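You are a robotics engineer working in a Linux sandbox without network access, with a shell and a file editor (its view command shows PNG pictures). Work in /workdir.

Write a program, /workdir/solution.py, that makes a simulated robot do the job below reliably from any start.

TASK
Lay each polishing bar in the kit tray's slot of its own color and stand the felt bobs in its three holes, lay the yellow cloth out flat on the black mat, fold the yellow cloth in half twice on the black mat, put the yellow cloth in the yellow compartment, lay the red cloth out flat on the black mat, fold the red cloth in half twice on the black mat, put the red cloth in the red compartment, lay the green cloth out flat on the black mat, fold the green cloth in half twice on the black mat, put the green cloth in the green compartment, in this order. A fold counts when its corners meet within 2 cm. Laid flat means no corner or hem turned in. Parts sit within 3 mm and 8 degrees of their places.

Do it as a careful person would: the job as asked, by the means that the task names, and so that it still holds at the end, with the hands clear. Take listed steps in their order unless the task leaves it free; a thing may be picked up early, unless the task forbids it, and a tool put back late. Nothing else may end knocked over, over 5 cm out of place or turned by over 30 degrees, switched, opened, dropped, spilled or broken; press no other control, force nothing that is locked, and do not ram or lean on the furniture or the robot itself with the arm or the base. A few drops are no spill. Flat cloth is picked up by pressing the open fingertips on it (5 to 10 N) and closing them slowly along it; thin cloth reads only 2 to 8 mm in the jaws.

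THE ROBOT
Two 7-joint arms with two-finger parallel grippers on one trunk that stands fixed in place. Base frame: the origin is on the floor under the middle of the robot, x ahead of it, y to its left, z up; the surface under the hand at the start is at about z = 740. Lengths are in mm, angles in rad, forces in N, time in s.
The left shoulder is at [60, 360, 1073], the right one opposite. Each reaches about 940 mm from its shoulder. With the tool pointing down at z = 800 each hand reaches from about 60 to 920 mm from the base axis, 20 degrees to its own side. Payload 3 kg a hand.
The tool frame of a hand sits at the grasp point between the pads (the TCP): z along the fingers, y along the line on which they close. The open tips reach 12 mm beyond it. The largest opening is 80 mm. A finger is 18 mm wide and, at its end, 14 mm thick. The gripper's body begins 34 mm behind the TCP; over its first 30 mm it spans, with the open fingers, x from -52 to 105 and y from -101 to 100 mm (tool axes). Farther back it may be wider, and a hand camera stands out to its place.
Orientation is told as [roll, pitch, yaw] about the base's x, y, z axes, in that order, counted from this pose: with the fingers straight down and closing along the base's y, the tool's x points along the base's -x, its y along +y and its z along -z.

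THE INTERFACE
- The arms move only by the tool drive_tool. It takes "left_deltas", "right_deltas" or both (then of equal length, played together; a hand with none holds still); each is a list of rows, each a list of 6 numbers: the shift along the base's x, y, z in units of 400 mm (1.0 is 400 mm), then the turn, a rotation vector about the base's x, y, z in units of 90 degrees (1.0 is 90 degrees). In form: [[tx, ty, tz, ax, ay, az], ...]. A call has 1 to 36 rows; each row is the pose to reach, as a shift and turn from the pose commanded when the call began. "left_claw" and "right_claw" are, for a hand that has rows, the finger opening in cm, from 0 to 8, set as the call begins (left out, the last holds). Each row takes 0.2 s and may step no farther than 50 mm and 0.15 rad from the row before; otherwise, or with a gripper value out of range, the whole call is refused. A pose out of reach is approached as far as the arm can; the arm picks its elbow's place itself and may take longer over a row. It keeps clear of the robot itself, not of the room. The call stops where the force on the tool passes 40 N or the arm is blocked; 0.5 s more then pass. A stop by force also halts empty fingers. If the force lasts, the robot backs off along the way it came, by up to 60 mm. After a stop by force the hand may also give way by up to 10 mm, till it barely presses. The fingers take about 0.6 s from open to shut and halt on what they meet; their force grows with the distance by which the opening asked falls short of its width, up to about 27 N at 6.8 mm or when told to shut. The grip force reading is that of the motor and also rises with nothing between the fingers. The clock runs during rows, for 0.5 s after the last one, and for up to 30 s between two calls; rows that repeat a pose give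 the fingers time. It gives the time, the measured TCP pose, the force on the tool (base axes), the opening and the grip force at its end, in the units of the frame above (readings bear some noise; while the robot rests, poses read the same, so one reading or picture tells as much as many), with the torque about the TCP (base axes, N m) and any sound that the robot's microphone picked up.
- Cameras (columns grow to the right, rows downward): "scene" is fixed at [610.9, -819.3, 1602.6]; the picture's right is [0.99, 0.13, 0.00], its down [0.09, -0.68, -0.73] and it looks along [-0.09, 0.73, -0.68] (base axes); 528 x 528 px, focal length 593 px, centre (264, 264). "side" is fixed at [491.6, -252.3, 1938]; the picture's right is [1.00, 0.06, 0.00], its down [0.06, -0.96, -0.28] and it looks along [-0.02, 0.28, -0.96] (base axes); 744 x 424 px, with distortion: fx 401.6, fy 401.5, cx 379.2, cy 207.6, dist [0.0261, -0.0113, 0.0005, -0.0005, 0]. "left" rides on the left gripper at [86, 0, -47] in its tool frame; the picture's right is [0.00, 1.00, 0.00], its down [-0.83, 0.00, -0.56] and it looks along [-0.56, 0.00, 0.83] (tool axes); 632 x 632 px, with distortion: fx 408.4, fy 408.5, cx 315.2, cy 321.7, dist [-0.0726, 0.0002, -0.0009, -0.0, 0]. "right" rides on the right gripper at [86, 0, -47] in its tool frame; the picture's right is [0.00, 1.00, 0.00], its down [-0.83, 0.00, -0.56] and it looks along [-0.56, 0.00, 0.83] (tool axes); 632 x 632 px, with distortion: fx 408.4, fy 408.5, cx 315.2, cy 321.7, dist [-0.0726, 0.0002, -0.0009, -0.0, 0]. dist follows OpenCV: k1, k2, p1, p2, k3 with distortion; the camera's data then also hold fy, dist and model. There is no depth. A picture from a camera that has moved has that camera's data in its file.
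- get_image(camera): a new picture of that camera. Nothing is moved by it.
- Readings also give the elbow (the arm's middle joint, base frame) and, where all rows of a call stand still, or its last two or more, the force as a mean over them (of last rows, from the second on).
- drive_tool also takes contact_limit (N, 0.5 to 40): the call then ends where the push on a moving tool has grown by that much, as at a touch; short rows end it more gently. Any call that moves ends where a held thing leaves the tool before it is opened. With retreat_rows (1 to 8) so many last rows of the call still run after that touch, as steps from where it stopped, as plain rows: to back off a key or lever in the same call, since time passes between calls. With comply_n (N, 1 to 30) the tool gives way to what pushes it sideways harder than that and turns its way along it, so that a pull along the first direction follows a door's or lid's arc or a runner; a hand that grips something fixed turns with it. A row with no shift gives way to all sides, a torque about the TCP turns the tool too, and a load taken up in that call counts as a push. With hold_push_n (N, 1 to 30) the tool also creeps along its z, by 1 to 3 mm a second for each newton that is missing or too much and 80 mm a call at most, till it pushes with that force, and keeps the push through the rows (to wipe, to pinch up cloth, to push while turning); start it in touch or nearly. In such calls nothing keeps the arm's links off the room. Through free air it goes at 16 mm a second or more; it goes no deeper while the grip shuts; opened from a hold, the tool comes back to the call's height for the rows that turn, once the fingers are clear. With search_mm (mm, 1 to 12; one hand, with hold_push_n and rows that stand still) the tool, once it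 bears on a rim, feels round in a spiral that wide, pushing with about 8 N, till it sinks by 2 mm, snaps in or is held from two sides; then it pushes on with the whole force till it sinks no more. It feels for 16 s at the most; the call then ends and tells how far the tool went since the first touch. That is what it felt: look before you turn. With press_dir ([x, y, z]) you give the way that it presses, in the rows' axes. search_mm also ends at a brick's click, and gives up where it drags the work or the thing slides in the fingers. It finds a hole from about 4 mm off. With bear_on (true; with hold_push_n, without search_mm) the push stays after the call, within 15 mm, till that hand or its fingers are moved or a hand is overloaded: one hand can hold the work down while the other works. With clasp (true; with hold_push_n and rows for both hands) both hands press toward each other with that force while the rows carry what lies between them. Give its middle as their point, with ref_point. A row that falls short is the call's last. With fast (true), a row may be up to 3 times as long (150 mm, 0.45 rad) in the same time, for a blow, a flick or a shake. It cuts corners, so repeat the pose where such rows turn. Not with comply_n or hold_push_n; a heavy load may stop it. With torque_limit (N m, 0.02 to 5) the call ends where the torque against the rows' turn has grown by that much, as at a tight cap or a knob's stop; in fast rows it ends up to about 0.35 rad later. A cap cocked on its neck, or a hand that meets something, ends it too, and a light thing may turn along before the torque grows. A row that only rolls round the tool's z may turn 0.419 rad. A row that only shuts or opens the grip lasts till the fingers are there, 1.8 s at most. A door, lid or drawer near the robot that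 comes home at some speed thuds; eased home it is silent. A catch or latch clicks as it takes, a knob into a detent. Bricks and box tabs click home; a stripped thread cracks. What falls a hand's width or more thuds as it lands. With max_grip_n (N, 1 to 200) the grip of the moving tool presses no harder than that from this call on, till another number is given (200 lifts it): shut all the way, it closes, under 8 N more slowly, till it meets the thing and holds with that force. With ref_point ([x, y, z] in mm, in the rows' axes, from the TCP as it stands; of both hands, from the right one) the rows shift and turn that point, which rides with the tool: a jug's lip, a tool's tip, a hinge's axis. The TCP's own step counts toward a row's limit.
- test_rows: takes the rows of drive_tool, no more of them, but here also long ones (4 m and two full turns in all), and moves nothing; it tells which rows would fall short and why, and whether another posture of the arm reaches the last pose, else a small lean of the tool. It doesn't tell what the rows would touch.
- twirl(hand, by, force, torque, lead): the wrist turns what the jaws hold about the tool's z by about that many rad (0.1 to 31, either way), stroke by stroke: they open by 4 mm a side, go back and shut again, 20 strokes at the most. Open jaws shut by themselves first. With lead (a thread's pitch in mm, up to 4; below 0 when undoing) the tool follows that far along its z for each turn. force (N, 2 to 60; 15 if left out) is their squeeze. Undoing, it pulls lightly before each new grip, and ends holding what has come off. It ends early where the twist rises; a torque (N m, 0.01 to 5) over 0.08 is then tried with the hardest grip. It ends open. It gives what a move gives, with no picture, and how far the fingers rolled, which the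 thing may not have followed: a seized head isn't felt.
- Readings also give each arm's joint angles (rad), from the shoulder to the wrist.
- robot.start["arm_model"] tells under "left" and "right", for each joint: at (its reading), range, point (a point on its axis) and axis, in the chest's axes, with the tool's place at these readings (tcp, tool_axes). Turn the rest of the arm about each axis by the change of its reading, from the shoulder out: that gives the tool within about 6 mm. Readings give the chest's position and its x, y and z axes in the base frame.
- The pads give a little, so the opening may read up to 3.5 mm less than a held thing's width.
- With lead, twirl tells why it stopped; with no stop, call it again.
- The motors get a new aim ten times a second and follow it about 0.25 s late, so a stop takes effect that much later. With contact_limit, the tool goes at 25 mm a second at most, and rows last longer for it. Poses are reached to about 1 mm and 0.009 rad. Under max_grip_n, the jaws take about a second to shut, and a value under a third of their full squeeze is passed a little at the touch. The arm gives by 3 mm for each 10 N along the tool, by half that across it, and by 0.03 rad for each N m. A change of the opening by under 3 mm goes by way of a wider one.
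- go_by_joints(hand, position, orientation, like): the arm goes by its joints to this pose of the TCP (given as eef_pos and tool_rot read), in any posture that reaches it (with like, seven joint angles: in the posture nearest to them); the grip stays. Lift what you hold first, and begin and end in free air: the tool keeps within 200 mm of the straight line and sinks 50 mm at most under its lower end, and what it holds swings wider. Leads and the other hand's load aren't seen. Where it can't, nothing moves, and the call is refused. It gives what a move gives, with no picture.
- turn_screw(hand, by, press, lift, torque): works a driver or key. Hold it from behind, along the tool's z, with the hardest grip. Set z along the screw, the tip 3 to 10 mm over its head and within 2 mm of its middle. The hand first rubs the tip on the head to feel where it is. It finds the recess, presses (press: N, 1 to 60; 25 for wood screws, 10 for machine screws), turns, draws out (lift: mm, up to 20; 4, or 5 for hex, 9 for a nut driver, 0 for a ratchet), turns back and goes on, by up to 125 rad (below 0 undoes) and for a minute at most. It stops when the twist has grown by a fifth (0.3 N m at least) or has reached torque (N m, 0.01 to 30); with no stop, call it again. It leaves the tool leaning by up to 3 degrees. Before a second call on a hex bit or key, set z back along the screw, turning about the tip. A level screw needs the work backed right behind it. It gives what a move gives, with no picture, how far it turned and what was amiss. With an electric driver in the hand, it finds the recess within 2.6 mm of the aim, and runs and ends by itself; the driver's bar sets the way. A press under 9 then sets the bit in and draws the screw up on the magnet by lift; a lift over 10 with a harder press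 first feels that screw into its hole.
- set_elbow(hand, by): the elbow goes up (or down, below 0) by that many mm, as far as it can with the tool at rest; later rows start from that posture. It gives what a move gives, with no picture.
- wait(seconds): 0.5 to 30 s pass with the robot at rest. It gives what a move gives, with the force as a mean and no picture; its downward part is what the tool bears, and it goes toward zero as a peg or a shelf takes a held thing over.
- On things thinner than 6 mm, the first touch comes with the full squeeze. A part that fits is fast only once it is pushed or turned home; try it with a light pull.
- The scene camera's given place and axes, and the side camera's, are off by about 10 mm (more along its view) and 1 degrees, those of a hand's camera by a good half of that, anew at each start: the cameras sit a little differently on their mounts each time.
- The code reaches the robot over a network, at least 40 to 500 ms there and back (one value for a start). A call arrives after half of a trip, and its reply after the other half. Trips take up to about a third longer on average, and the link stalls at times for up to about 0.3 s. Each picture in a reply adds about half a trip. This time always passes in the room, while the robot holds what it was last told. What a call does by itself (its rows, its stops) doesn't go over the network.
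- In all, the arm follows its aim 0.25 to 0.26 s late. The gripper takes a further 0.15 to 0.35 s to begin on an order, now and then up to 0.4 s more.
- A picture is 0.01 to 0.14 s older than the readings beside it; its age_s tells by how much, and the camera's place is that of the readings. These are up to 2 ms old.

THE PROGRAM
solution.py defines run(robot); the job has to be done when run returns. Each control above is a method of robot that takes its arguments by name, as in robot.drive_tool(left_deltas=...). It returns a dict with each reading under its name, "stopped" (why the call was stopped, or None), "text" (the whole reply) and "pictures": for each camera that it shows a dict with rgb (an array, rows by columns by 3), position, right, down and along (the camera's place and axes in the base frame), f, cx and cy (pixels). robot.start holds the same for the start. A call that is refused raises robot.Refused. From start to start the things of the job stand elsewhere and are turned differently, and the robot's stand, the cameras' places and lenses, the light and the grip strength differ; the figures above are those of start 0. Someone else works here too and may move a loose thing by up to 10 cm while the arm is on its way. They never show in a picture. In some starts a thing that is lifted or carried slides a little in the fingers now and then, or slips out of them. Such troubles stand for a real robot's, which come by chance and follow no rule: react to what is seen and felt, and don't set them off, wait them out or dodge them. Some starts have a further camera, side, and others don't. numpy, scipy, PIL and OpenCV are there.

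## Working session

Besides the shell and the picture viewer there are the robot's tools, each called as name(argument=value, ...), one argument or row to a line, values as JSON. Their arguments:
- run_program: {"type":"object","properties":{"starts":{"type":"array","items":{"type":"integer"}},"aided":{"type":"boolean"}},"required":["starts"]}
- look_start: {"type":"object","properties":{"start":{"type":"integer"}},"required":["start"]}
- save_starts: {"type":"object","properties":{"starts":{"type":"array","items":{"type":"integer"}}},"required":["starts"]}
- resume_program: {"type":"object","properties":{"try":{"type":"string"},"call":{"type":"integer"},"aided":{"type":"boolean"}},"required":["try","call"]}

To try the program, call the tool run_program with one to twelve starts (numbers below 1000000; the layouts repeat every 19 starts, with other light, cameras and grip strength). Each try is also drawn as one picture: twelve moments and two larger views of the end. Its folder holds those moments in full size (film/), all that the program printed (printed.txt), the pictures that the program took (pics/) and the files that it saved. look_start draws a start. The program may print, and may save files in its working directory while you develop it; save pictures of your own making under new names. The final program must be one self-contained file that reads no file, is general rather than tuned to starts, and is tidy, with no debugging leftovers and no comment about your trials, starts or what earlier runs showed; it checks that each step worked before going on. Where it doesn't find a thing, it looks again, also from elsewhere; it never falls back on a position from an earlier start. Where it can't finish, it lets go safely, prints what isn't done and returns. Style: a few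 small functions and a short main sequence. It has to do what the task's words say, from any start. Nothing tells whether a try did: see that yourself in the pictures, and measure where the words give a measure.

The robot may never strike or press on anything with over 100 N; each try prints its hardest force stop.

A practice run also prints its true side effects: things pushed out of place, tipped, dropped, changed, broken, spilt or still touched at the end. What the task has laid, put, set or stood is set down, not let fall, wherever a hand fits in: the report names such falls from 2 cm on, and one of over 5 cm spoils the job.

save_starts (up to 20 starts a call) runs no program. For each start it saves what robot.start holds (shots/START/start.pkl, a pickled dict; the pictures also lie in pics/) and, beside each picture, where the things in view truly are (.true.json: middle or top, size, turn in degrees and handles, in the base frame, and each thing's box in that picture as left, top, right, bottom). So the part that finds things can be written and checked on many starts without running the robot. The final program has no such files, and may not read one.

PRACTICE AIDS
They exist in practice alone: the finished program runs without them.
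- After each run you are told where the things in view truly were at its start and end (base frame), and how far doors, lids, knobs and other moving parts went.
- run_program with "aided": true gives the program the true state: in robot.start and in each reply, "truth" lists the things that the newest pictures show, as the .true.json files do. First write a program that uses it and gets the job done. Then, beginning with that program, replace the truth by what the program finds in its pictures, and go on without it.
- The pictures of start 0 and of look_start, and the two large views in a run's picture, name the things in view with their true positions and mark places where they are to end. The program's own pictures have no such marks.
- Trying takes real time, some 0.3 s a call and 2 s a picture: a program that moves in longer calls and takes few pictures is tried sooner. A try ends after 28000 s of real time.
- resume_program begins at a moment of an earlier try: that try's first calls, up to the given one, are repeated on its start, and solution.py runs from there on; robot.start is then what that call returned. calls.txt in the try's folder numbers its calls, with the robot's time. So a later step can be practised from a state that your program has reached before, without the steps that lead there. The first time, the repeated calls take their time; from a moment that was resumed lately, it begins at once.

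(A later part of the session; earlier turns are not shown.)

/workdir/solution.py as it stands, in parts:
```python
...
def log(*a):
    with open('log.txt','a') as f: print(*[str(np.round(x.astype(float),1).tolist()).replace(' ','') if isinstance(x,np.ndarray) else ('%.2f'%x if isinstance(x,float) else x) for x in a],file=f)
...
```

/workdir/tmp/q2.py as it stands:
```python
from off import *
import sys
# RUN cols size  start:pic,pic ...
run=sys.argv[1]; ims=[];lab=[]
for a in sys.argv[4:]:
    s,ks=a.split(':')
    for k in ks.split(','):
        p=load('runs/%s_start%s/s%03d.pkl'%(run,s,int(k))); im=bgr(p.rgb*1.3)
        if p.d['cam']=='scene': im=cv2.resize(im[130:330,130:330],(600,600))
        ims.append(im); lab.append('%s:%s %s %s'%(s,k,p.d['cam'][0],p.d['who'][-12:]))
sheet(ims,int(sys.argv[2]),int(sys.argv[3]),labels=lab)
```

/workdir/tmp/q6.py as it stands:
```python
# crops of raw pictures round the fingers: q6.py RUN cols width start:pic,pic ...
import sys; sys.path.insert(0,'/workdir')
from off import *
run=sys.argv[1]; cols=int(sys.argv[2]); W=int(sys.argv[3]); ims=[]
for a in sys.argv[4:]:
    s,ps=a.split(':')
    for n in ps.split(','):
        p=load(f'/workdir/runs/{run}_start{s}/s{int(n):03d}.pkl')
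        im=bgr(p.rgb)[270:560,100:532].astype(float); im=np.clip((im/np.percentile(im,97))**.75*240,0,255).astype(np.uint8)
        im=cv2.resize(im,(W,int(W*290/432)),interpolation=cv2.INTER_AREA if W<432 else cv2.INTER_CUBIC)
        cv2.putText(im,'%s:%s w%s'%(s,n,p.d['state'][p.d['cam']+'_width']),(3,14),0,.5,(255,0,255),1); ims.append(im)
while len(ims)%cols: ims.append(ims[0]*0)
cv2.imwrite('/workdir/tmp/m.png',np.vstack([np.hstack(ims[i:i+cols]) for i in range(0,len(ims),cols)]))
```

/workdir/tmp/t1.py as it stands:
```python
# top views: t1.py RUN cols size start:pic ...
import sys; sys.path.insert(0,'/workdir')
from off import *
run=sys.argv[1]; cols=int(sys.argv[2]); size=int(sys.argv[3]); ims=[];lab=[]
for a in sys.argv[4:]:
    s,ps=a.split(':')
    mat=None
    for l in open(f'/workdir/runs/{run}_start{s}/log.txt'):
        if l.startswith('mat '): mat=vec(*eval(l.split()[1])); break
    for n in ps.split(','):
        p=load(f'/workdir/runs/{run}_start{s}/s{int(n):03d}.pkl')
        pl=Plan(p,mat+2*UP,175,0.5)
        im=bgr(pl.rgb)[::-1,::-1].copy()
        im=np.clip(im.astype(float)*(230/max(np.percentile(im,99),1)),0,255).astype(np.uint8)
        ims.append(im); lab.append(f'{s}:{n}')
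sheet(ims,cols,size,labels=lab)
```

View /workdir/tmp/m1.png

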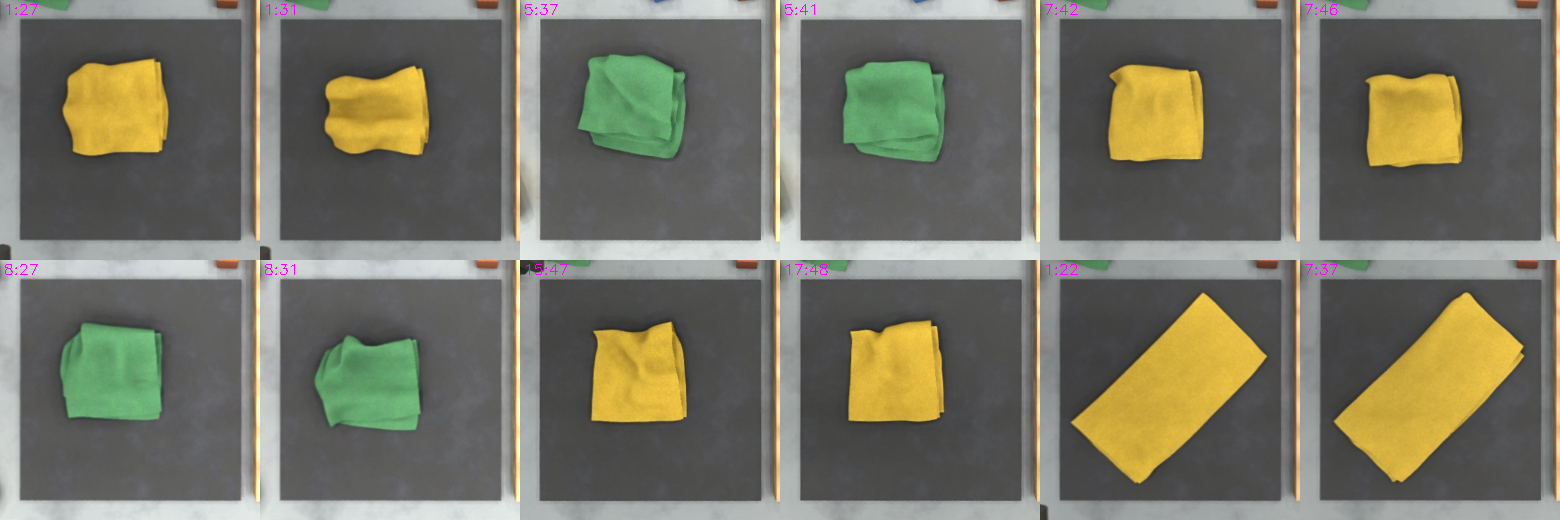

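View /workdir/tmp/m2.png

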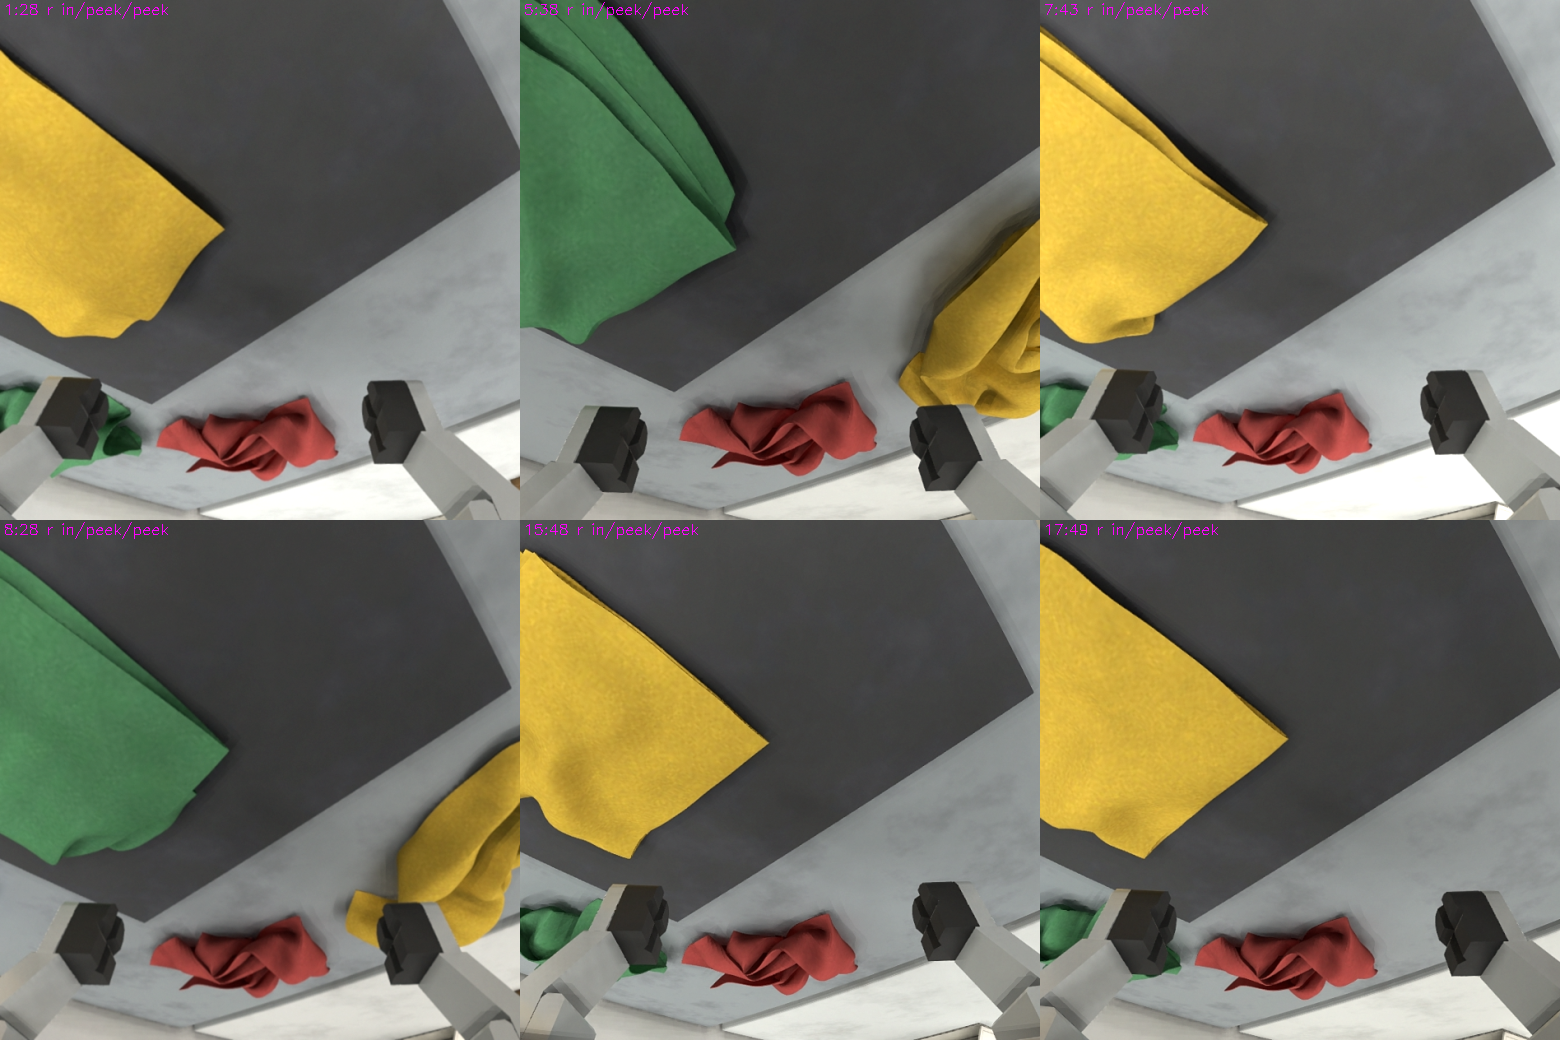

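```bash
cd /workdir && ./py tmp/q6.py 023 4 390 1:30,32,34 5:40,42,44 7:45,47,48 8:30,32,33 && cp tmp/m.png tmp/m1.png; grep -n "CLAMP" runs/019_start*/log.txt; for s in $(grep -l "CLAMP 54" runs/019_start*/log.txt); do echo $s; grep "stow\|CLAMP" $s | cut -c1-170 | head -32; done | head -110
```

```text
runs/019_start2/log.txt:245:CLAMP 54 10 5.60 7.90
runs/019_start3/log.txt:206:CLAMP 44 20 4.50 5.70
runs/019_start4/log.txt:423:CLAMP 34 10 5.60 6.60
runs/019_start5/log.txt:264:CLAMP 54 10 5.60 6.40
runs/019_start6/log.txt:281:CLAMP 44 20 4.50 2.30
runs/019_start6/log.txt:303:CLAMP 44 10 5.60 2.50
runs/019_start8/log.txt:213:CLAMP 54 10 5.60 7.30
runs/019_start2/log.txt
t327 stow/touch/travel n6 r[555.9,159.4,827.7] F[0,0,1] w54.2 g0 
t328 stow/touch n3 r[553.7,162.2,770.9] F[0,0,0] w54.2 g0 
t330 stow/touch n3 r[554.6,160.0,764.5] F[0,0,0] w54.2 g0 
t331 stow/touch n3 r[553.9,160.2,759.2] F[0,0,0] w54.2 g0 
t332 stow/touch/press n3 r[554.2,160.5,758.2] F[-4,-5,10] w53.4 g0 T[34,7] 
  pic 30 right stow
t333 stow n2 r[553.9,160.2,758.6] F[5,0,8] w47.1 g3 T[39,2] 
t334 stow n3 r[548.0,160.5,758.7] F[8,-1,9] w37.6 g4 T[45,10] 
  pic 31 right stow
t336 stow n3 r[542.3,160.4,758.7] F[6,1,4] w29.9 g2 T[-18,3] 
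t336 stow n2 r[539.4,160.4,759.4] F[8,-2,9] w23.4 g3 T[32,5] 
  pic 32 right stow
t338 stow n2 r[533.4,160.5,759.2] F[1,-1,0] w13.1 g0 T[4,-2] stopped in row 2 (right hand): the held thing left the tool; the commanded pose is now the measured 
t339 stow n1 r[533.2,160.5,759.0] F[2,0,5] w7.9 g5 T[4,-1] 
t340 stow n1 r[532.9,160.4,759.0] F[3,-2,9] w7.9 g4 T[14,8] 
t341 stow n1 r[532.9,160.4,759.0] F[4,-2,8] w7.9 g4 
CLAMP 54 10 5.60 7.90
  pic 33 right stow
t344 stow n13 r[488.4,161.1,889.8] F[0,0,1] w3.3 g35 
t346 stow n9 l[619.7,267.6,976.1] F[-1,0,0] w40.2 g0 
  pic 34 left stow
t352 stow n26 l[431.0,430.8,1060.5] F[-1,0,0] w40.2 g0 r[356.1,-122.2,910.0] F[-1,0,0] w3.3 g35 
t356 stow n17 r[444.1,-121.5,770.7] F[0,0,2] w3.2 g35 
  pic 35 right stow
t362 stow n1 r[443.9,-121.7,769.9] F[1,0,0] w50.2 g0 
  pic 36 right stow
t364 stow/lift n5 r[445.1,-122.8,860.4] F[1,0,-1] w50.2 g0 
t365 stow n4 r[427.2,-112.9,923.2] F[0,1,1] w79.9 g0 
  pic 37 right stow
runs/019_start5/log.txt
t348 stow/touch/travel n6 r[548.1,147.0,832.0] F[-1,0,0] w53.8 g0 
t349 stow/touch n3 r[549.2,144.4,769.9] F[0,1,0] w53.8 g0 
t350 stow/touch n3 r[545.2,143.7,763.1] F[0,0,-1] w53.8 g0 
t351 stow/touch n3 r[545.2,143.4,760.9] F[0,0,0] w53.8 g0 
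t352 stow/touch/press n3 r[545.5,143.6,757.8] F[-3,-3,10] w53.5 g0 T[28,-2] 
  pic 33 right stow
t354 stow n2 r[545.2,143.5,758.3] F[5,-4,10] w45.2 g2 T[42,8] 
t356 stow n3 r[539.5,144.0,758.6] F[7,-3,9] w38.6 g3 T[39,3] 
  pic 34 right stow
t357 stow n3 r[534.4,144.8,758.9] F[9,-3,8] w31.8 g3 T[38,-8] 
t358 stow n2 r[529.8,144.6,759.0] F[0,1,0] w22.1 g0 T[-1,1] stopped in row 2 (right hand): the held thing left the tool; the commanded pose is now the measured 
  pic 35 right stow
t360 stow n2 r[528.5,145.4,758.8] F[5,0,9] w15.5 g2 T[21,7] 
t361 stow n3 r[523.2,145.6,759.3] F[5,0,9] w9.8 g11 T[6,-3] 
t362 stow n1 r[522.0,146.6,761.6] F[3,0,13] w6.4 g17 T[-5,-1] 
t363 stow n1 r[522.0,146.6,761.6] F[2,-1,14] w6.4 g16 
CLAMP 54 10 5.60 6.40
  pic 36 right stow
t366 stow n14 r[479.5,148.2,914.2] F[0,0,0] w3.2 g8 
t369 stow n9 l[611.2,252.4,1002.9] F[0,0,0] w39.7 g0 
  pic 37 left stow
t375 stow n25 l[431.3,431.8,1058.3] F[0,0,-1] w39.7 g0 r[344.1,-119.0,932.9] F[0,1,0] w3.2 g8 
t379 stow n19 r[455.8,-125.8,770.3] F[-1,0,3] w3.2 g8 
  pic 38 right stow
t380 stow n1 r[455.9,-125.8,768.9] F[0,0,1] w49.8 g0 
  pic 39 right stow
t382 stow/lift n5 r[454.3,-123.7,859.8] F[0,-1,0] w49.8 g0 
t384 stow n4 r[427.4,-113.7,922.2] F[0,0,0] w79.8 g0 
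  pic 40 right stow
runs/019_start8/log.txt
t337 stow/touch/travel n6 r[546.0,148.0,828.2] F[-1,1,0] w54.0 g0 
t338 stow/touch n3 r[545.1,145.9,771.5] F[0,0,0] w54.0 g0 
t340 stow/touch n3 r[545.5,149.0,763.2] F[0,0,1] w54.0 g0 
t341 stow/touch n3 r[545.9,148.3,759.5] F[0,0,0] w54.0 g0 
t343 stow/touch/press n3 r[546.5,148.5,758.1] F[-3,-5,11] w52.8 g0 T[34,7] 
  pic 30 right stow
t344 stow n2 r[546.2,148.3,758.5] F[6,0,9] w48.0 g3 T[39,6] 
t346 stow n3 r[539.5,148.0,758.6] F[7,-2,7] w38.9 g4 T[37,1] 
  pic 31 right stow
t348 stow n2 r[536.5,147.7,758.7] F[0,0,1] w29.0 g0 T[-1,2] stopped in row 2 (right hand): the held thing left the tool; the commanded pose is now the measured 
t349 stow n3 r[534.8,147.6,758.7] F[6,-1,8] w24.0 g3 T[32,4] 
  pic 32 right stow
t351 stow n4 r[531.2,147.6,758.7] F[0,0,0] w14.6 g0 T[-4,-4] stopped in row 4 (right hand): the held thing left the tool; the commanded pose is now the measured 
t353 stow n4 r[525.1,147.4,758.7] F[1,-4,12] w7.1 g2 T[14,11] 
t354 stow n1 r[525.1,147.5,759.0] F[3,-4,10] w7.5 g4 T[22,4] 
t355 stow n1 r[525.1,147.5,759.0] F[3,-4,10] w7.3 g3 
CLAMP 54 10 5.60 7.30
  pic 33 right stow
t359 stow n13 r[480.9,145.8,887.4] F[-1,-1,0] w7.2 g3 
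t362 stow n9 l[613.9,250.1,974.9] F[0,0,0] w40.2 g0 
  pic 34 left stow
t369 stow n25 l[430.7,429.7,1058.2] F[1,0,-1] w40.2 g0 r[358.1,-121.5,904.5] F[1,0,0] w7.2 g3 
t373 stow n16 r[442.4,-121.7,770.2] F[0,0,1] w7.2 g2 
  pic 35 right stow
t375 stow n1 r[442.3,-121.7,770.3] F[0,0,0] w50.1 g0 
  pic 36 right stow
t378 stow/lift n5 r[442.0,-123.6,861.2] F[-1,-1,0] w50.1 g0 
t379 stow n4 r[428.6,-111.4,924.7] F[0,0,0] w80.0 g0 
  pic 37 right stow
```

View /workdir/tmp/m1.png

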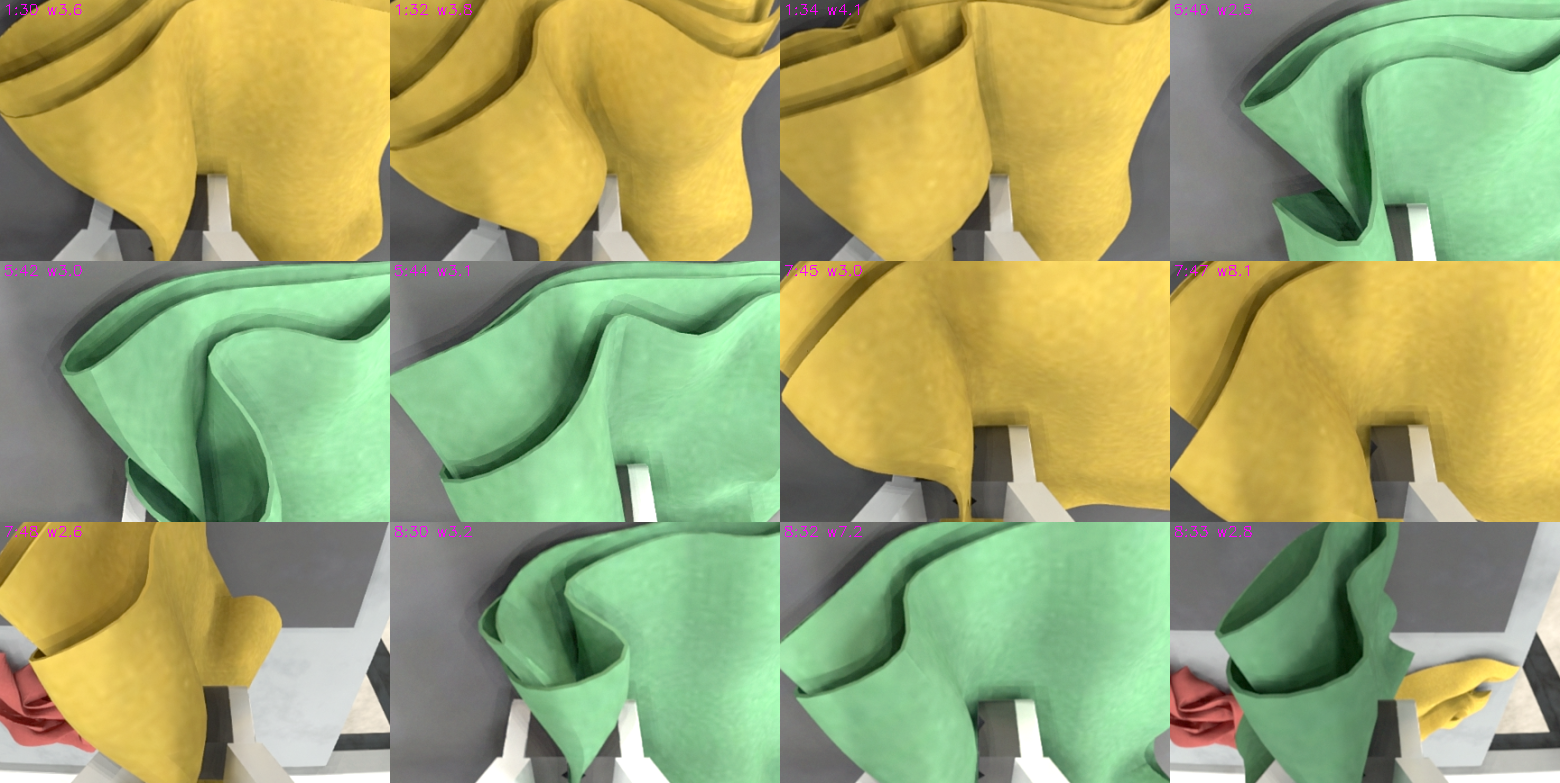

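```bash
cd /workdir && for s in 3 4 6; do grep "pic.*stow\|CLAMP" runs/019_start$s/log.txt | tr '\n' ' ' | tr -s ' '; echo; grep -A3 "CLAMP" runs/019_start$s/log.txt | cut -c1-120 | grep "^t"; done; ./py tmp/q2.py 019 5 320 2:33,34,35,36,37 5:36,37,38,39,40 8:33,34,35,36,37
```

```text
 pic 30 right stow pic 31 right stow pic 32 right stow CLAMP 44 20 4.50 5.70 pic 33 right stow pic 34 left stow pic 35 right stow pic 36 right stow pic 37 right stow 
t326 stow n13 r[496.1,153.6,900.2] F[0,0,0] w2.5 g20 
t329 stow n9 l[627.8,259.4,988.2] F[0,0,0] w39.5 g0 
 pic 48 right stow pic 49 right stow pic 50 right stow CLAMP 34 10 5.60 6.60 pic 51 right stow pic 52 left stow pic 53 right stow pic 54 right stow pic 55 right stow 
t602 stow n14 r[506.0,144.2,919.9] F[0,0,0] w2.7 g21 
t604 stow n9 l[637.8,250.0,1007.0] F[0,0,0] w39.5 g0 
 pic 38 right stow pic 39 right stow pic 40 right stow CLAMP 44 20 4.50 2.30 pic 41 right stow pic 42 right stow/view_mat pic 43 right stow pic 44 right stow pic 45 right stow CLAMP 44 10 5.60 2.50 pic 46 right stow pic 47 left stow pic 48 right stow pic 49 right stow pic 50 right stow 
t467 stow n1 r[521.2,158.6,762.4] F[1,0,2] w36.0 g0 T[9,1] stopped in row 1 (right hand): the force on the tool passed i
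t468 stow/lift n3 r[521.8,159.1,821.1] F[0,0,0] w36.0 g0 
t494 stow n13 r[448.2,146.4,891.0] F[0,0,-1] w2.5 g31 
t497 stow n9 l[580.7,251.2,976.3] F[0,0,0] w40.1 g0 
```

View /workdir/tmp/m.png

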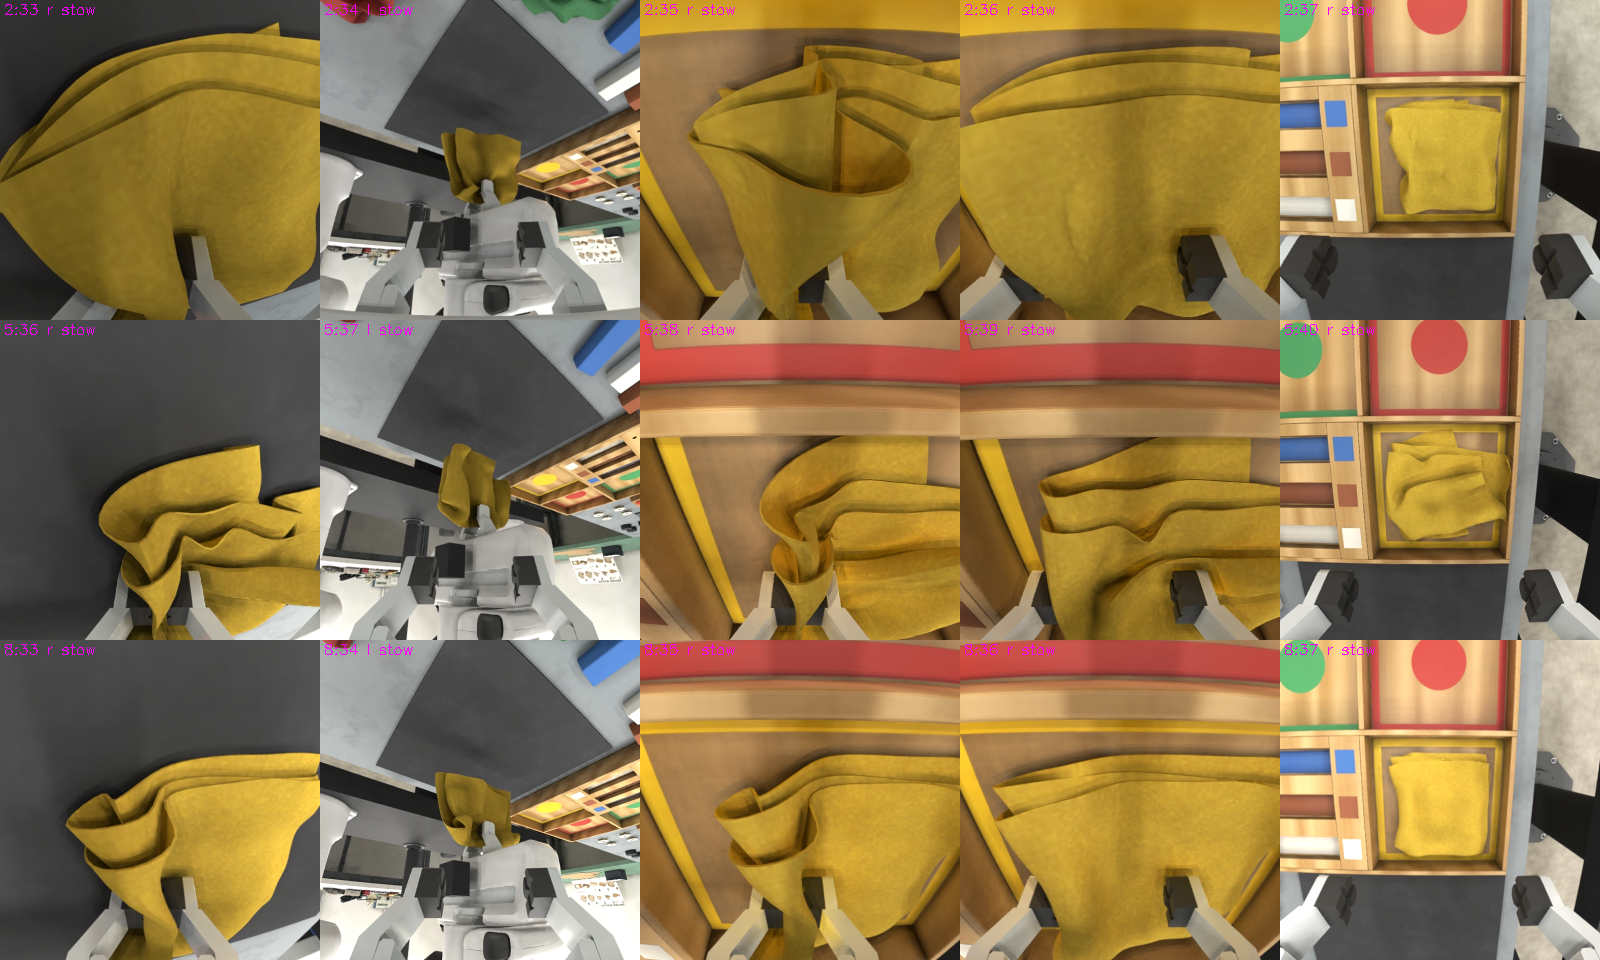

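```bash
cd /workdir && ./py tmp/q2.py 019 6 265 3:28,33,34,35,36,37 4:46,51,52,53,54,55 6:42,46,47,48,49,50
```

```text
(no output)
```

View /workdir/tmp/m.png

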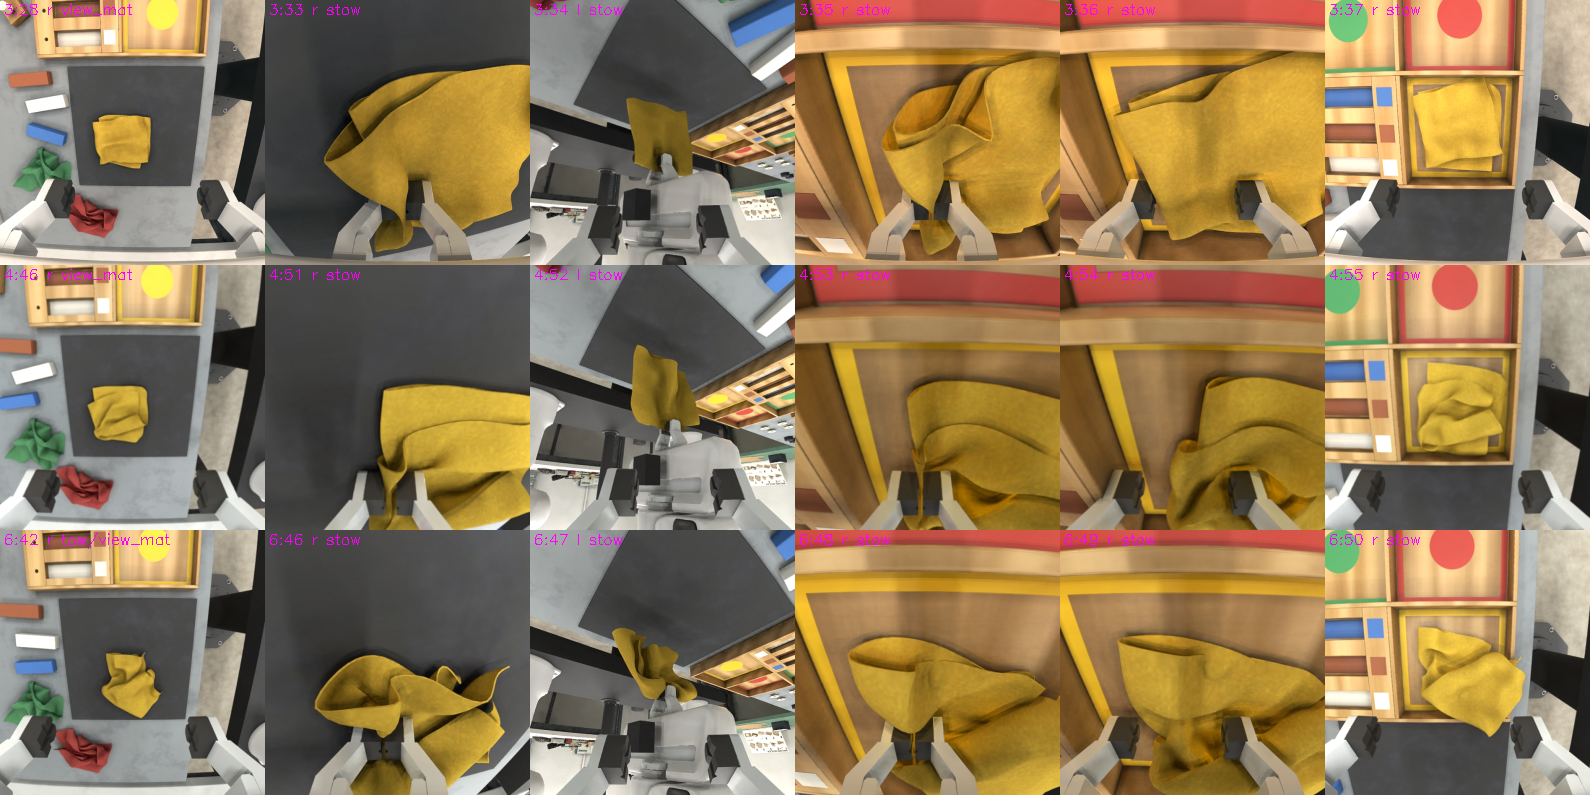

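```bash
cd /workdir && ./py tmp/t1.py 023 7 228 0:18,19,27,35,36 1:43,44 3:18,19 1:52,53,54 7:19,20 15:19,20,21,29,30 17:35,36; grep -n "lay_anew" runs/023_start7/log.txt | head -14 | cut -c1-220;  grep -n "lay_anew" runs/023_start1/log.txt | tail -14 | cut -c1-220; grep -n -B4 -A2 "arm near" runs/023_start0/log.txt runs/023_start15/log.txt | cut -c1-250
```

```text
89:t164 lay_anew/pinch/touch/travel n6 r[559.2,66.3,828.1] F[0,0,0] w47.6 g0 
90:t167 lay_anew/pinch/touch/travel n8 l[548.5,250.8,827.5] F[0,1,1] w48.2 g0 
91:t168 lay_anew/pinch/touch n3 l[549.3,253.2,768.8] F[0,0,0] w48.2 g0 r[559.6,66.3,767.2] F[-1,0,0] w47.6 g0 
92:t170 lay_anew/pinch/touch n3 l[549.0,252.2,759.2] F[0,0,0] w48.2 g0 r[560.2,68.1,759.5] F[0,-1,0] w47.6 g0 
93:t171 lay_anew/pinch/touch n3 l[548.9,250.7,757.0] F[0,1,3] w48.2 g0 r[560.8,67.5,756.9] F[0,0,1] w47.5 g0 
94:t172 lay_anew/pinch/touch/press n3 l[548.9,250.9,756.9] F[0,1,7] w48.2 g0 T[13,-3] r[561.0,67.4,756.7] F[0,0,8] w47.5 g0 T[0,-3] 
95:t178 lay_anew/pinch n1 l[549.8,250.5,757.3] F[1,-1,6] w2.9 g4 T[4,-1] r[562.0,67.6,757.0] F[2,0,6] w2.1 g4 T[8,-3] 
96:t179 lay_anew/pinch/lift n1 l[548.4,249.7,763.5] F[0,0,1] w2.5 g4 r[561.4,66.9,762.1] F[0,0,1] w2.0 g4 
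98:t183 lay_anew/lay/hang n17 l[403.7,215.9,992.8] F[0,1,-1] w2.5 g3 r[398.6,33.9,999.8] F[0,0,0] w2.0 g4  left hand out of reach, approached as far as the arm can: row 13 (row 13: the arm would meet the other arm; short
99:t184 lay_anew/lay/pull_taut n12 l[404.8,223.0,994.3] F[0,-2,-1] w2.5 g4 stopped in row 5 (left hand): the force on the tool changed by as much as was asked; the commanded p
101:t186 lay_anew/lay n22 l[392.9,217.2,967.5] F[0,-1,0] w2.5 g3 r[395.0,30.3,961.3] F[1,1,0] w2.0 g4  left hand out of reach, approached as far as the arm can: row 4 (row 4: the arm would meet the other arm; short by 11
102:t187 lay_anew/let_go n1 l[393.9,217.7,967.5] F[0,0,1] w40.5 g0 r[395.3,29.5,961.4] F[0,0,0] w40.0 g0 
103:t190 lay_anew/let_go n6 l[422.0,220.1,1056.9] F[1,0,0] w40.5 g0 r[425.7,32.4,1050.5] F[-1,1,0] w40.0 g0 
219:t374 lay_anew/pinch/touch/travel n6 r[569.3,25.2,827.5] F[1,0,0] w48.2 g0 
103:t182 lay_anew/let_go n6 l[647.9,240.9,852.4] F[1,0,-1] w40.1 g0 r[659.5,32.4,851.8] F[0,0,-2] w40.2 g0 
411:t634 lay_anew/pinch/touch/travel n6 r[554.6,51.9,825.3] F[-1,0,0] w48.0 g0 
412:t637 lay_anew/pinch/touch/travel n8 l[561.2,237.3,828.2] F[0,-1,-1] w48.3 g0 
413:t639 lay_anew/pinch/touch n3 l[558.7,231.4,766.3] F[0,-1,0] w48.3 g0 r[553.3,52.1,769.5] F[0,0,1] w48.0 g0 
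414:t641 lay_anew/pinch/touch n3 l[561.1,230.6,760.7] F[0,0,0] w48.3 g0 r[553.1,52.0,759.9] F[-1,1,0] w48.0 g0 
415:t642 lay_anew/pinch/touch n4 l[559.2,230.5,757.0] F[2,0,2] w48.3 g0 r[553.8,52.1,757.6] F[0,-1,3] w48.0 g0 
416:t643 lay_anew/pinch/touch/press n3 l[559.4,230.5,757.0] F[2,0,7] w48.3 g0 T[6,-5] r[554.0,52.3,757.5] F[-2,-3,8] w48.2 g0 T[12,-8] 
417:t649 lay_anew/pinch n1 l[559.7,230.1,757.0] F[1,0,7] w2.4 g5 T[-2,1] r[554.0,52.6,757.2] F[0,1,6] w5.2 g23 T[1,-5] 
418:t650 lay_anew/pinch/lift n1 l[558.1,230.5,764.0] F[0,0,-1] w2.4 g6 r[552.7,51.6,763.7] F[0,0,0] w2.1 g13 
420:t654 lay_anew/lay/hang n17 l[413.3,212.7,990.5] F[0,0,1] w2.4 g5 r[416.5,37.6,993.2] F[0,0,0] w2.1 g12  left hand out of reach, approached as far as the arm can: row 12 (row 12: the arm would meet the other arm; shor
421:t656 lay_anew/lay/pull_taut n12 l[413.1,218.5,992.1] F[1,-2,0] w2.4 g5 stopped in row 6 (left hand): the force on the tool changed by as much as was asked; the commanded p
423:t657 lay_anew/lay n22 l[405.0,215.7,978.2] F[0,-2,0] w2.4 g5 r[407.2,36.2,972.4] F[0,2,0] w2.1 g12  left hand out of reach, approached as far as the arm can: row 3 (row 3: the arm would meet the other arm; short by 8
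424:t659 lay_anew/let_go n1 l[405.0,215.6,978.2] F[2,-1,0] w40.3 g0 r[407.3,35.2,972.4] F[0,-1,0] w40.2 g0 
425:t661 lay_anew/let_go n6 l[432.7,218.4,1067.0] F[0,0,1] w40.3 g0 r[434.9,37.5,1062.6] F[0,0,0] w40.2 g0 
runs/023_start0/log.txt-94-t143 lay_anew/pinch/touch/press n3 l[550.2,226.3,756.9] F[-2,2,8] w48.0 g0 T[8,-6] r[532.6,36.8,756.8] F[-1,-3,8] w47.6 g0 T[7,-2] 
runs/023_start0/log.txt-95-t149 lay_anew/pinch n1 l[552.0,225.6,757.1] F[0,-1,8] w2.5 g7 T[0,0] r[532.4,37.3,756.9] F[-1,0,6] w3.6 g27 T[-3,-3] 
runs/023_start0/log.txt-96-t150 lay_anew/pinch/lift n1 l[549.8,226.4,763.3] F[0,-1,-1] w2.2 g7 r[532.2,36.2,763.2] F[1,2,0] w2.3 g27 
runs/023_start0/log.txt-97-PINCH 48.00 [('l', 2.5, 2.2), ('r', 3.6, 2.3)]
runs/023_start0/log.txt:98:t153 lay_anew/lay/hang n17 l[389.3,214.3,999.6] F[-1,0,2] w2.2 g7 r[396.4,27.6,1000.9] F[-1,1,0] w2.3 g27 stopped in row 15 (left hand): the arm was blocked (arm near the other arm); the commanded pose is n
runs/023_start0/log.txt:99:TROUBLE pack_cloth yellow stopped in row 15 (left hand): the arm was blocked (arm near the other arm); the commanded pose is now the measured one
runs/023_start0/log.txt-100-t154 free_hands/lift n1 l[389.7,214.2,1013.9] F[1,-1,0] w2.2 g6 r[397.9,27.8,1013.7] F[-1,0,-1] w2.3 g27 
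runs/023_start0/log.txt-101-t157 free_hands n15 l[479.1,204.4,789.0] F[0,0,0] w2.2 g7 r[479.3,54.0,790.0] F[0,-1,1] w2.3 g27 
--
runs/023_start15/log.txt-199-t382 lay_anew/pinch/touch/press n3 l[494.1,294.7,756.9] F[2,-2,6] w48.1 g0 T[14,-9] r[526.3,109.7,756.7] F[1,-2,8] w47.9 g0 T[-5,-5] 
runs/023_start15/log.txt-200-t387 lay_anew/pinch n1 l[494.7,295.6,757.0] F[1,2,8] w2.1 g14 T[-3,-5] r[526.1,109.9,756.8] F[0,0,6] w2.2 g12 T[1,2] 
runs/023_start15/log.txt-201-t389 lay_anew/pinch/lift n1 l[494.4,294.3,765.1] F[0,1,0] w2.0 g15 r[525.9,109.2,763.9] F[0,0,0] w1.9 g12 
runs/023_start15/log.txt-202-PINCH 48.00 [('l', 2.1, 2.0), ('r', 2.2, 1.9)]
runs/023_start15/log.txt:203:t393 lay_anew/lay/hang n18 l[342.1,267.1,996.9] F[0,-1,1] w2.0 g14 r[356.2,84.2,996.7] F[-1,1,0] w1.9 g12 stopped in row 15 (left hand): the arm was blocked (arm near the other arm); the commanded pose is n
runs/023_start15/log.txt:204:TROUBLE pack_cloth yellow stopped in row 15 (left hand): the arm was blocked (arm near the other arm); the commanded pose is now the measured one
runs/023_start15/log.txt-205-t394 free_hands/lift n1 l[343.2,267.2,1011.3] F[0,-1,0] w2.0 g15 r[357.8,83.0,1011.0] F[-1,0,1] w1.9 g12 
runs/023_start15/log.txt-206-t398 free_hands n15 l[428.6,255.2,789.1] F[0,0,0] w2.0 g15 r[429.6,106.0,787.6] F[0,1,0] w2.2 g12 
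```

View /workdir/tmp/m.png

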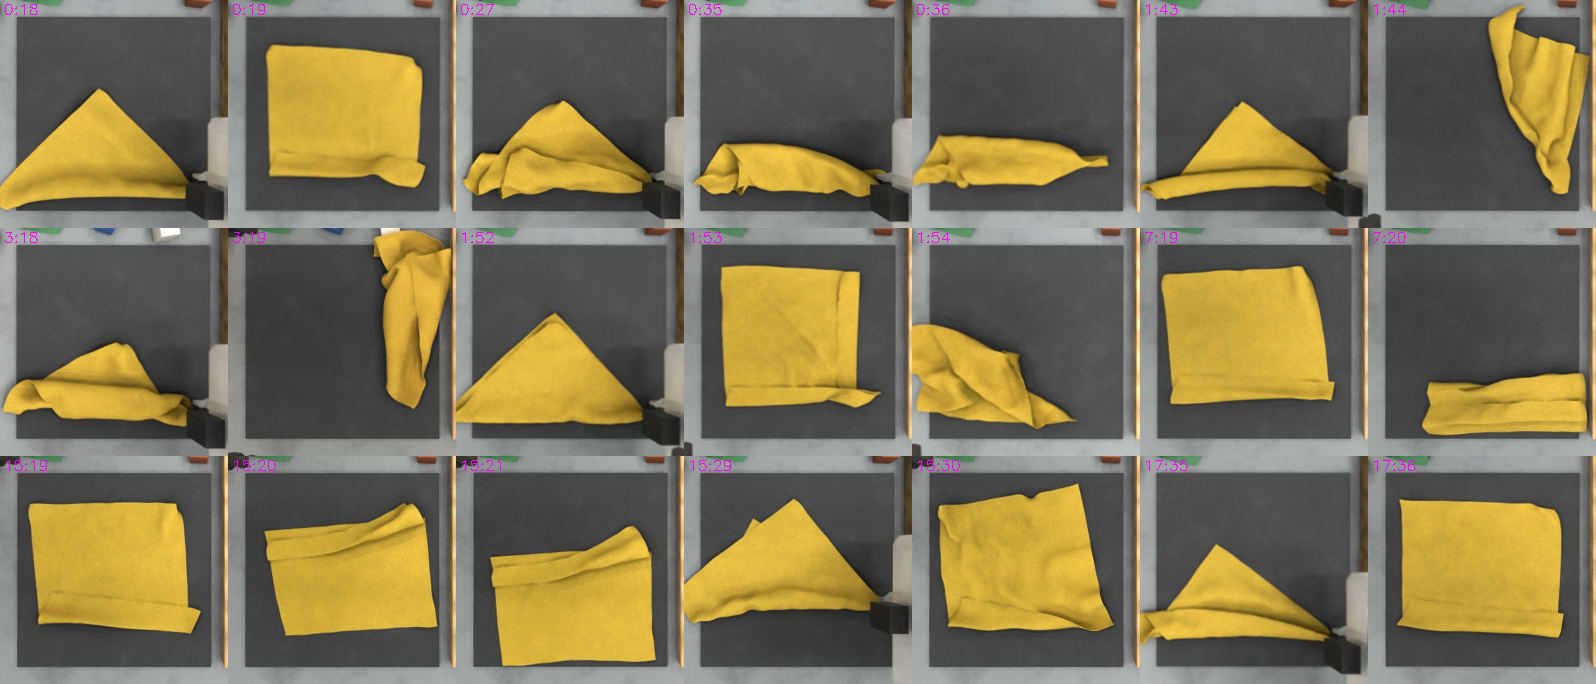

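```bash
cd /workdir && ls -la --time-style=full-iso runs/023_start1 | head -14; ls -la --time-style=full-iso runs/023_start1 | tail -5; ls runs/023_start1/pics | head -5; ls runs/023_start1/film; head -5 runs/023_start1/calls.txt; for r in 019 020 021 022 023; do for d in runs/${r}_start*; do echo -n "$(basename $d):$(stat -c %y $d/log.txt | cut -c12-19):$(grep -o '^t[0-9]*' $d/log.txt | tail -1) "; done; echo; done; ls -la --time-style=full-iso exp/ | tail -8
```

```text
total 26900
drwxr-xr-x   4 agent agent    4096 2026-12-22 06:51:38.158784235 +0000 .
drwxr-xr-x 183 agent agent    4096 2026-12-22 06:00:21.066814148 +0000 ..
-rw-r--r--   1 agent agent    8662 1970-01-01 00:00:00.000000000 +0000 calls.txt
drwxr-xr-x   2 agent agent    4096 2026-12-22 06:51:37.954784237 +0000 film
-rw-r--r--   1 agent agent 1163053 1970-01-01 00:00:00.000000000 +0000 film.png
-rw-r--r--   1 agent agent   33044 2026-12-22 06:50:37.554784825 +0000 log.txt
drwxr-xr-x   2 agent agent    4096 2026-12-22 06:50:19.514404771 +0000 pics
-rw-r--r--   1 agent agent     155 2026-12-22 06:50:19.806784997 +0000 printed.txt
-rw-r--r--   1 agent agent  468309 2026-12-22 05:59:25.154814692 +0000 s001.pkl
-rw-r--r--   1 agent agent  452698 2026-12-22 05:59:30.960563481 +0000 s002.pkl
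-rw-r--r--   1 agent agent  489519 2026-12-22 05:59:38.560303592 +0000 s003.pkl
-rw-r--r--   1 agent agent  503721 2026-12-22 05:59:44.466492155 +0000 s004.pkl
-rw-r--r--   1 agent agent  458518 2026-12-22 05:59:50.785890381 +0000 s005.pkl
-rw-r--r--   1 agent agent  491630 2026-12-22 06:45:34.531429583 +0000 s053.pkl
-rw-r--r--   1 agent agent  478939 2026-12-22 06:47:50.674786447 +0000 s054.pkl
-rw-r--r--   1 agent agent  480824 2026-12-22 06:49:10.541861493 +0000 s055.pkl
-rw-r--r--   1 agent agent  475198 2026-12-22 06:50:19.566194846 +0000 s056.pkl
-rw-r--r--   1 agent agent   65137 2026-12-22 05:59:09.479047595 +0000 solution.py
000_left.json
000_left.png
000_right.json
000_right.png
000_scene.json
00_0s.png
01_25s.png
02_66s.png
03_89s.png
04_127s.png
05_164s.png
06_241s.png
07_304s.png
08_420s.png
09_522s.png
10_685s.png
11_725s.png
1 3.3 s drive_tool
2 6.6 s drive_tool
3 6.8 s get_image
4 8.7 s drive_tool
5 8.9 s get_image
019_start0:01:24:28:t414 019_start1:01:17:36:t242 019_start10:01:17:44:t253 019_start15:01:23:24:t356 019_start17:01:17:54:t271 019_start2:01:25:36:t365 019_start3:01:23:30:t349 019_start4:01:36:06:t619 019_start5:01:25:05:t384 019_start6:01:31:04:t513 019_start8:01:23:08:t379 019_start9:01:20:08:t295 
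020_start0:02:46:34:t1050 020_start15:02:43:36:t1050 020_start17:02:46:33:t1047 020_start2:02:21:28:t375 020_start20:03:10:59:t1643 020_start3:02:48:11:t1126 020_start30:02:45:53:t1108 020_start4:02:43:54:t996 020_start5:02:42:52:t944 020_start6:02:51:45:t1219 020_start7:02:43:33:t1014 020_start8:02:50:51:t1267 
021_start34:04:19:59:t645 021_start36:04:37:37:t1122 021_start38:04:23:30:t935 021_start39:04:18:29:t730 021_start40:04:28:36:t959 021_start41:04:37:26:t1240 021_start42:04:36:29:t1126 021_start43:04:39:40:t1238 
022_start0:05:36:09:t1132 022_start1:05:34:14:t1204 022_start10:05:35:22:t1156 022_start15:05:25:10:t849 022_start17:05:29:39:t990 022_start2:05:36:04:t1163 022_start3:05:26:53:t919 022_start4:05:26:26:t936 022_start5:05:33:32:t1105 022_start6:05:41:35:t1263 022_start7:05:36:44:t1206 022_start8:05:25:14:t913 
023_start0:06:27:52:t371 023_start1:06:50:37:t723 023_start11:06:14:27:t433 023_start12:06:17:06:t516 023_start15:06:52:08:t761 023_start17:06:49:58:t760 023_start2:06:14:55:t425 023_start3:06:36:14:t571 023_start5:06:42:49:t552 023_start7:06:40:51:t596 023_start8:06:51:51:t761 023_start9:06:15:31:t441 
-rw-r--r--  1 agent agent  5373 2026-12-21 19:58:58.683164911 +0000 e2.py
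-rw-r--r--  1 agent agent  5484 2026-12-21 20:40:26.807140724 +0000 e3.py
-rw-r--r--  1 agent agent  1090 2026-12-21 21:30:40.775111424 +0000 e4.py
-rw-r--r--  1 agent agent  4843 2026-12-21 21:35:06.879108837 +0000 e5.py
-rw-r--r--  1 agent agent 10146 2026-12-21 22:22:14.447081350 +0000 e6.py
-rw-r--r--  1 agent agent  1237 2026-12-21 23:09:49.051053600 +0000 e7.py
-rw-r--r--  1 agent agent  6102 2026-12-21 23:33:19.123039893 +0000 e8.py
-rw-r--r--  1 agent agent  6534 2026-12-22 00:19:33.675993566 +0000 e9.py
```

```bash
cd /workdir && cat > tmp/rt.py <<'E'
import sys,glob,os,re
for run in sys.argv[1:]:
    ds=sorted(glob.glob(f'runs/{run}_start*')); t0=min(os.path.getmtime(d+'/solution.py') for d in ds)
    print('RUN',run,len(ds))
    for d in ds[:5]:
        t=0; pts=[]
        for l in open(d+'/log.txt'):
            m=re.match(r't(\d+) ',l)
            if m: t=int(m.group(1))
            m=re.match(r'\s+pic (\d+)',l)
            if m and os.path.exists(f'{d}/s{int(m.group(1)):03d}.pkl'): pts.append((t,os.path.getmtime(f'{d}/s{int(m.group(1)):03d}.pkl')-t0))
        out=[];last=pts[0]
        for p in pts:
            if p[0]-last[0]>130: out.append('%.1f'%((p[1]-last[1])/(p[0]-last[0]))); last=p
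        print('  ',os.path.basename(d),pts[-1][0],'%.0f min'%(pts[-1][1]/60),' '.join(out))
E
python3 tmp/rt.py 015 019 020 021 022 023
```

```text
RUN 015 2Traceback (most recent call last):
  File "/workdir/tmp/rt.py", line 12, in <module>
    out=[];last=pts[0]
                ~~~^^^
IndexError: list index out of range
```

```bash
cd /workdir && python3 tmp/rt.py 019 020 021 022 023; ls runs | cut -c1-3 | uniq -c | tr '\n' ' '
```

```text
RUN 019 12
   019_start0 408 20 min 3.3 2.8
   019_start1 221 13 min 3.2
   019_start10 217 12 min 3.4
   019_start15 356 20 min 3.3 3.6
   019_start17 271 14 min 3.1
RUN 020 12
   020_start0 1042 45 min 1.7 2.8 2.9 2.1 2.9 2.4 2.5
   020_start15 1040 42 min 1.7 1.9 2.1 3.3 2.6 2.7 2.2
   020_start17 1038 45 min 1.7 2.3 3.1 2.4 3.7 2.5 2.0
   020_start2 368 20 min 1.7 3.1
   020_start20 1635 69 min 1.7 1.9 3.1 3.3 2.9 3.2 2.1 1.7 2.1 2.7 2.9
RUN 021 8
   021_start34 580 31 min 3.2 2.9 3.4 3.2
   021_start36 1106 52 min 3.6 2.5 1.9 3.2 2.5 3.0 2.9
   021_start38 916 37 min 2.7 2.6 1.9 2.1 2.9 2.3
   021_start39 704 31 min 2.8 2.6 2.0 2.8
   021_start40 942 43 min 3.0 3.0 2.0 2.2 3.2 2.5
RUN 022 12
   022_start0 1117 54 min 3.3 2.7 2.8 2.7 2.7 3.2 2.5
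   022_start1 1187 52 min 3.0 2.5 2.1 3.4 2.3 2.1 3.0 2.2
   022_start10 1141 53 min 3.5 2.8 2.2 3.4 2.3 2.5 2.8
   022_start15 824 42 min 3.2 3.0 3.6 2.8 2.6
   022_start17 980 48 min 3.2 2.8 3.4 2.7 2.3 3.2 2.7
RUN 023 12
   023_start0 363 30 min 3.9 4.8
   023_start1 714 52 min 3.5 3.9 4.9 5.0 4.4
   023_start11 433 16 min 2.1 2.1 2.6
   023_start12 516 19 min 2.1 1.9 2.5
   023_start15 760 54 min 3.7 3.7 4.5 4.6 4.3
      1 002       1 003       1 004       4 005       9 006       6 007       1 008      12 009      12 010      12 011       4 012      12 013      12 014       2 015      12 016      12 017      12 018      12 019      12 020       8 021      12 022      12 023 
```

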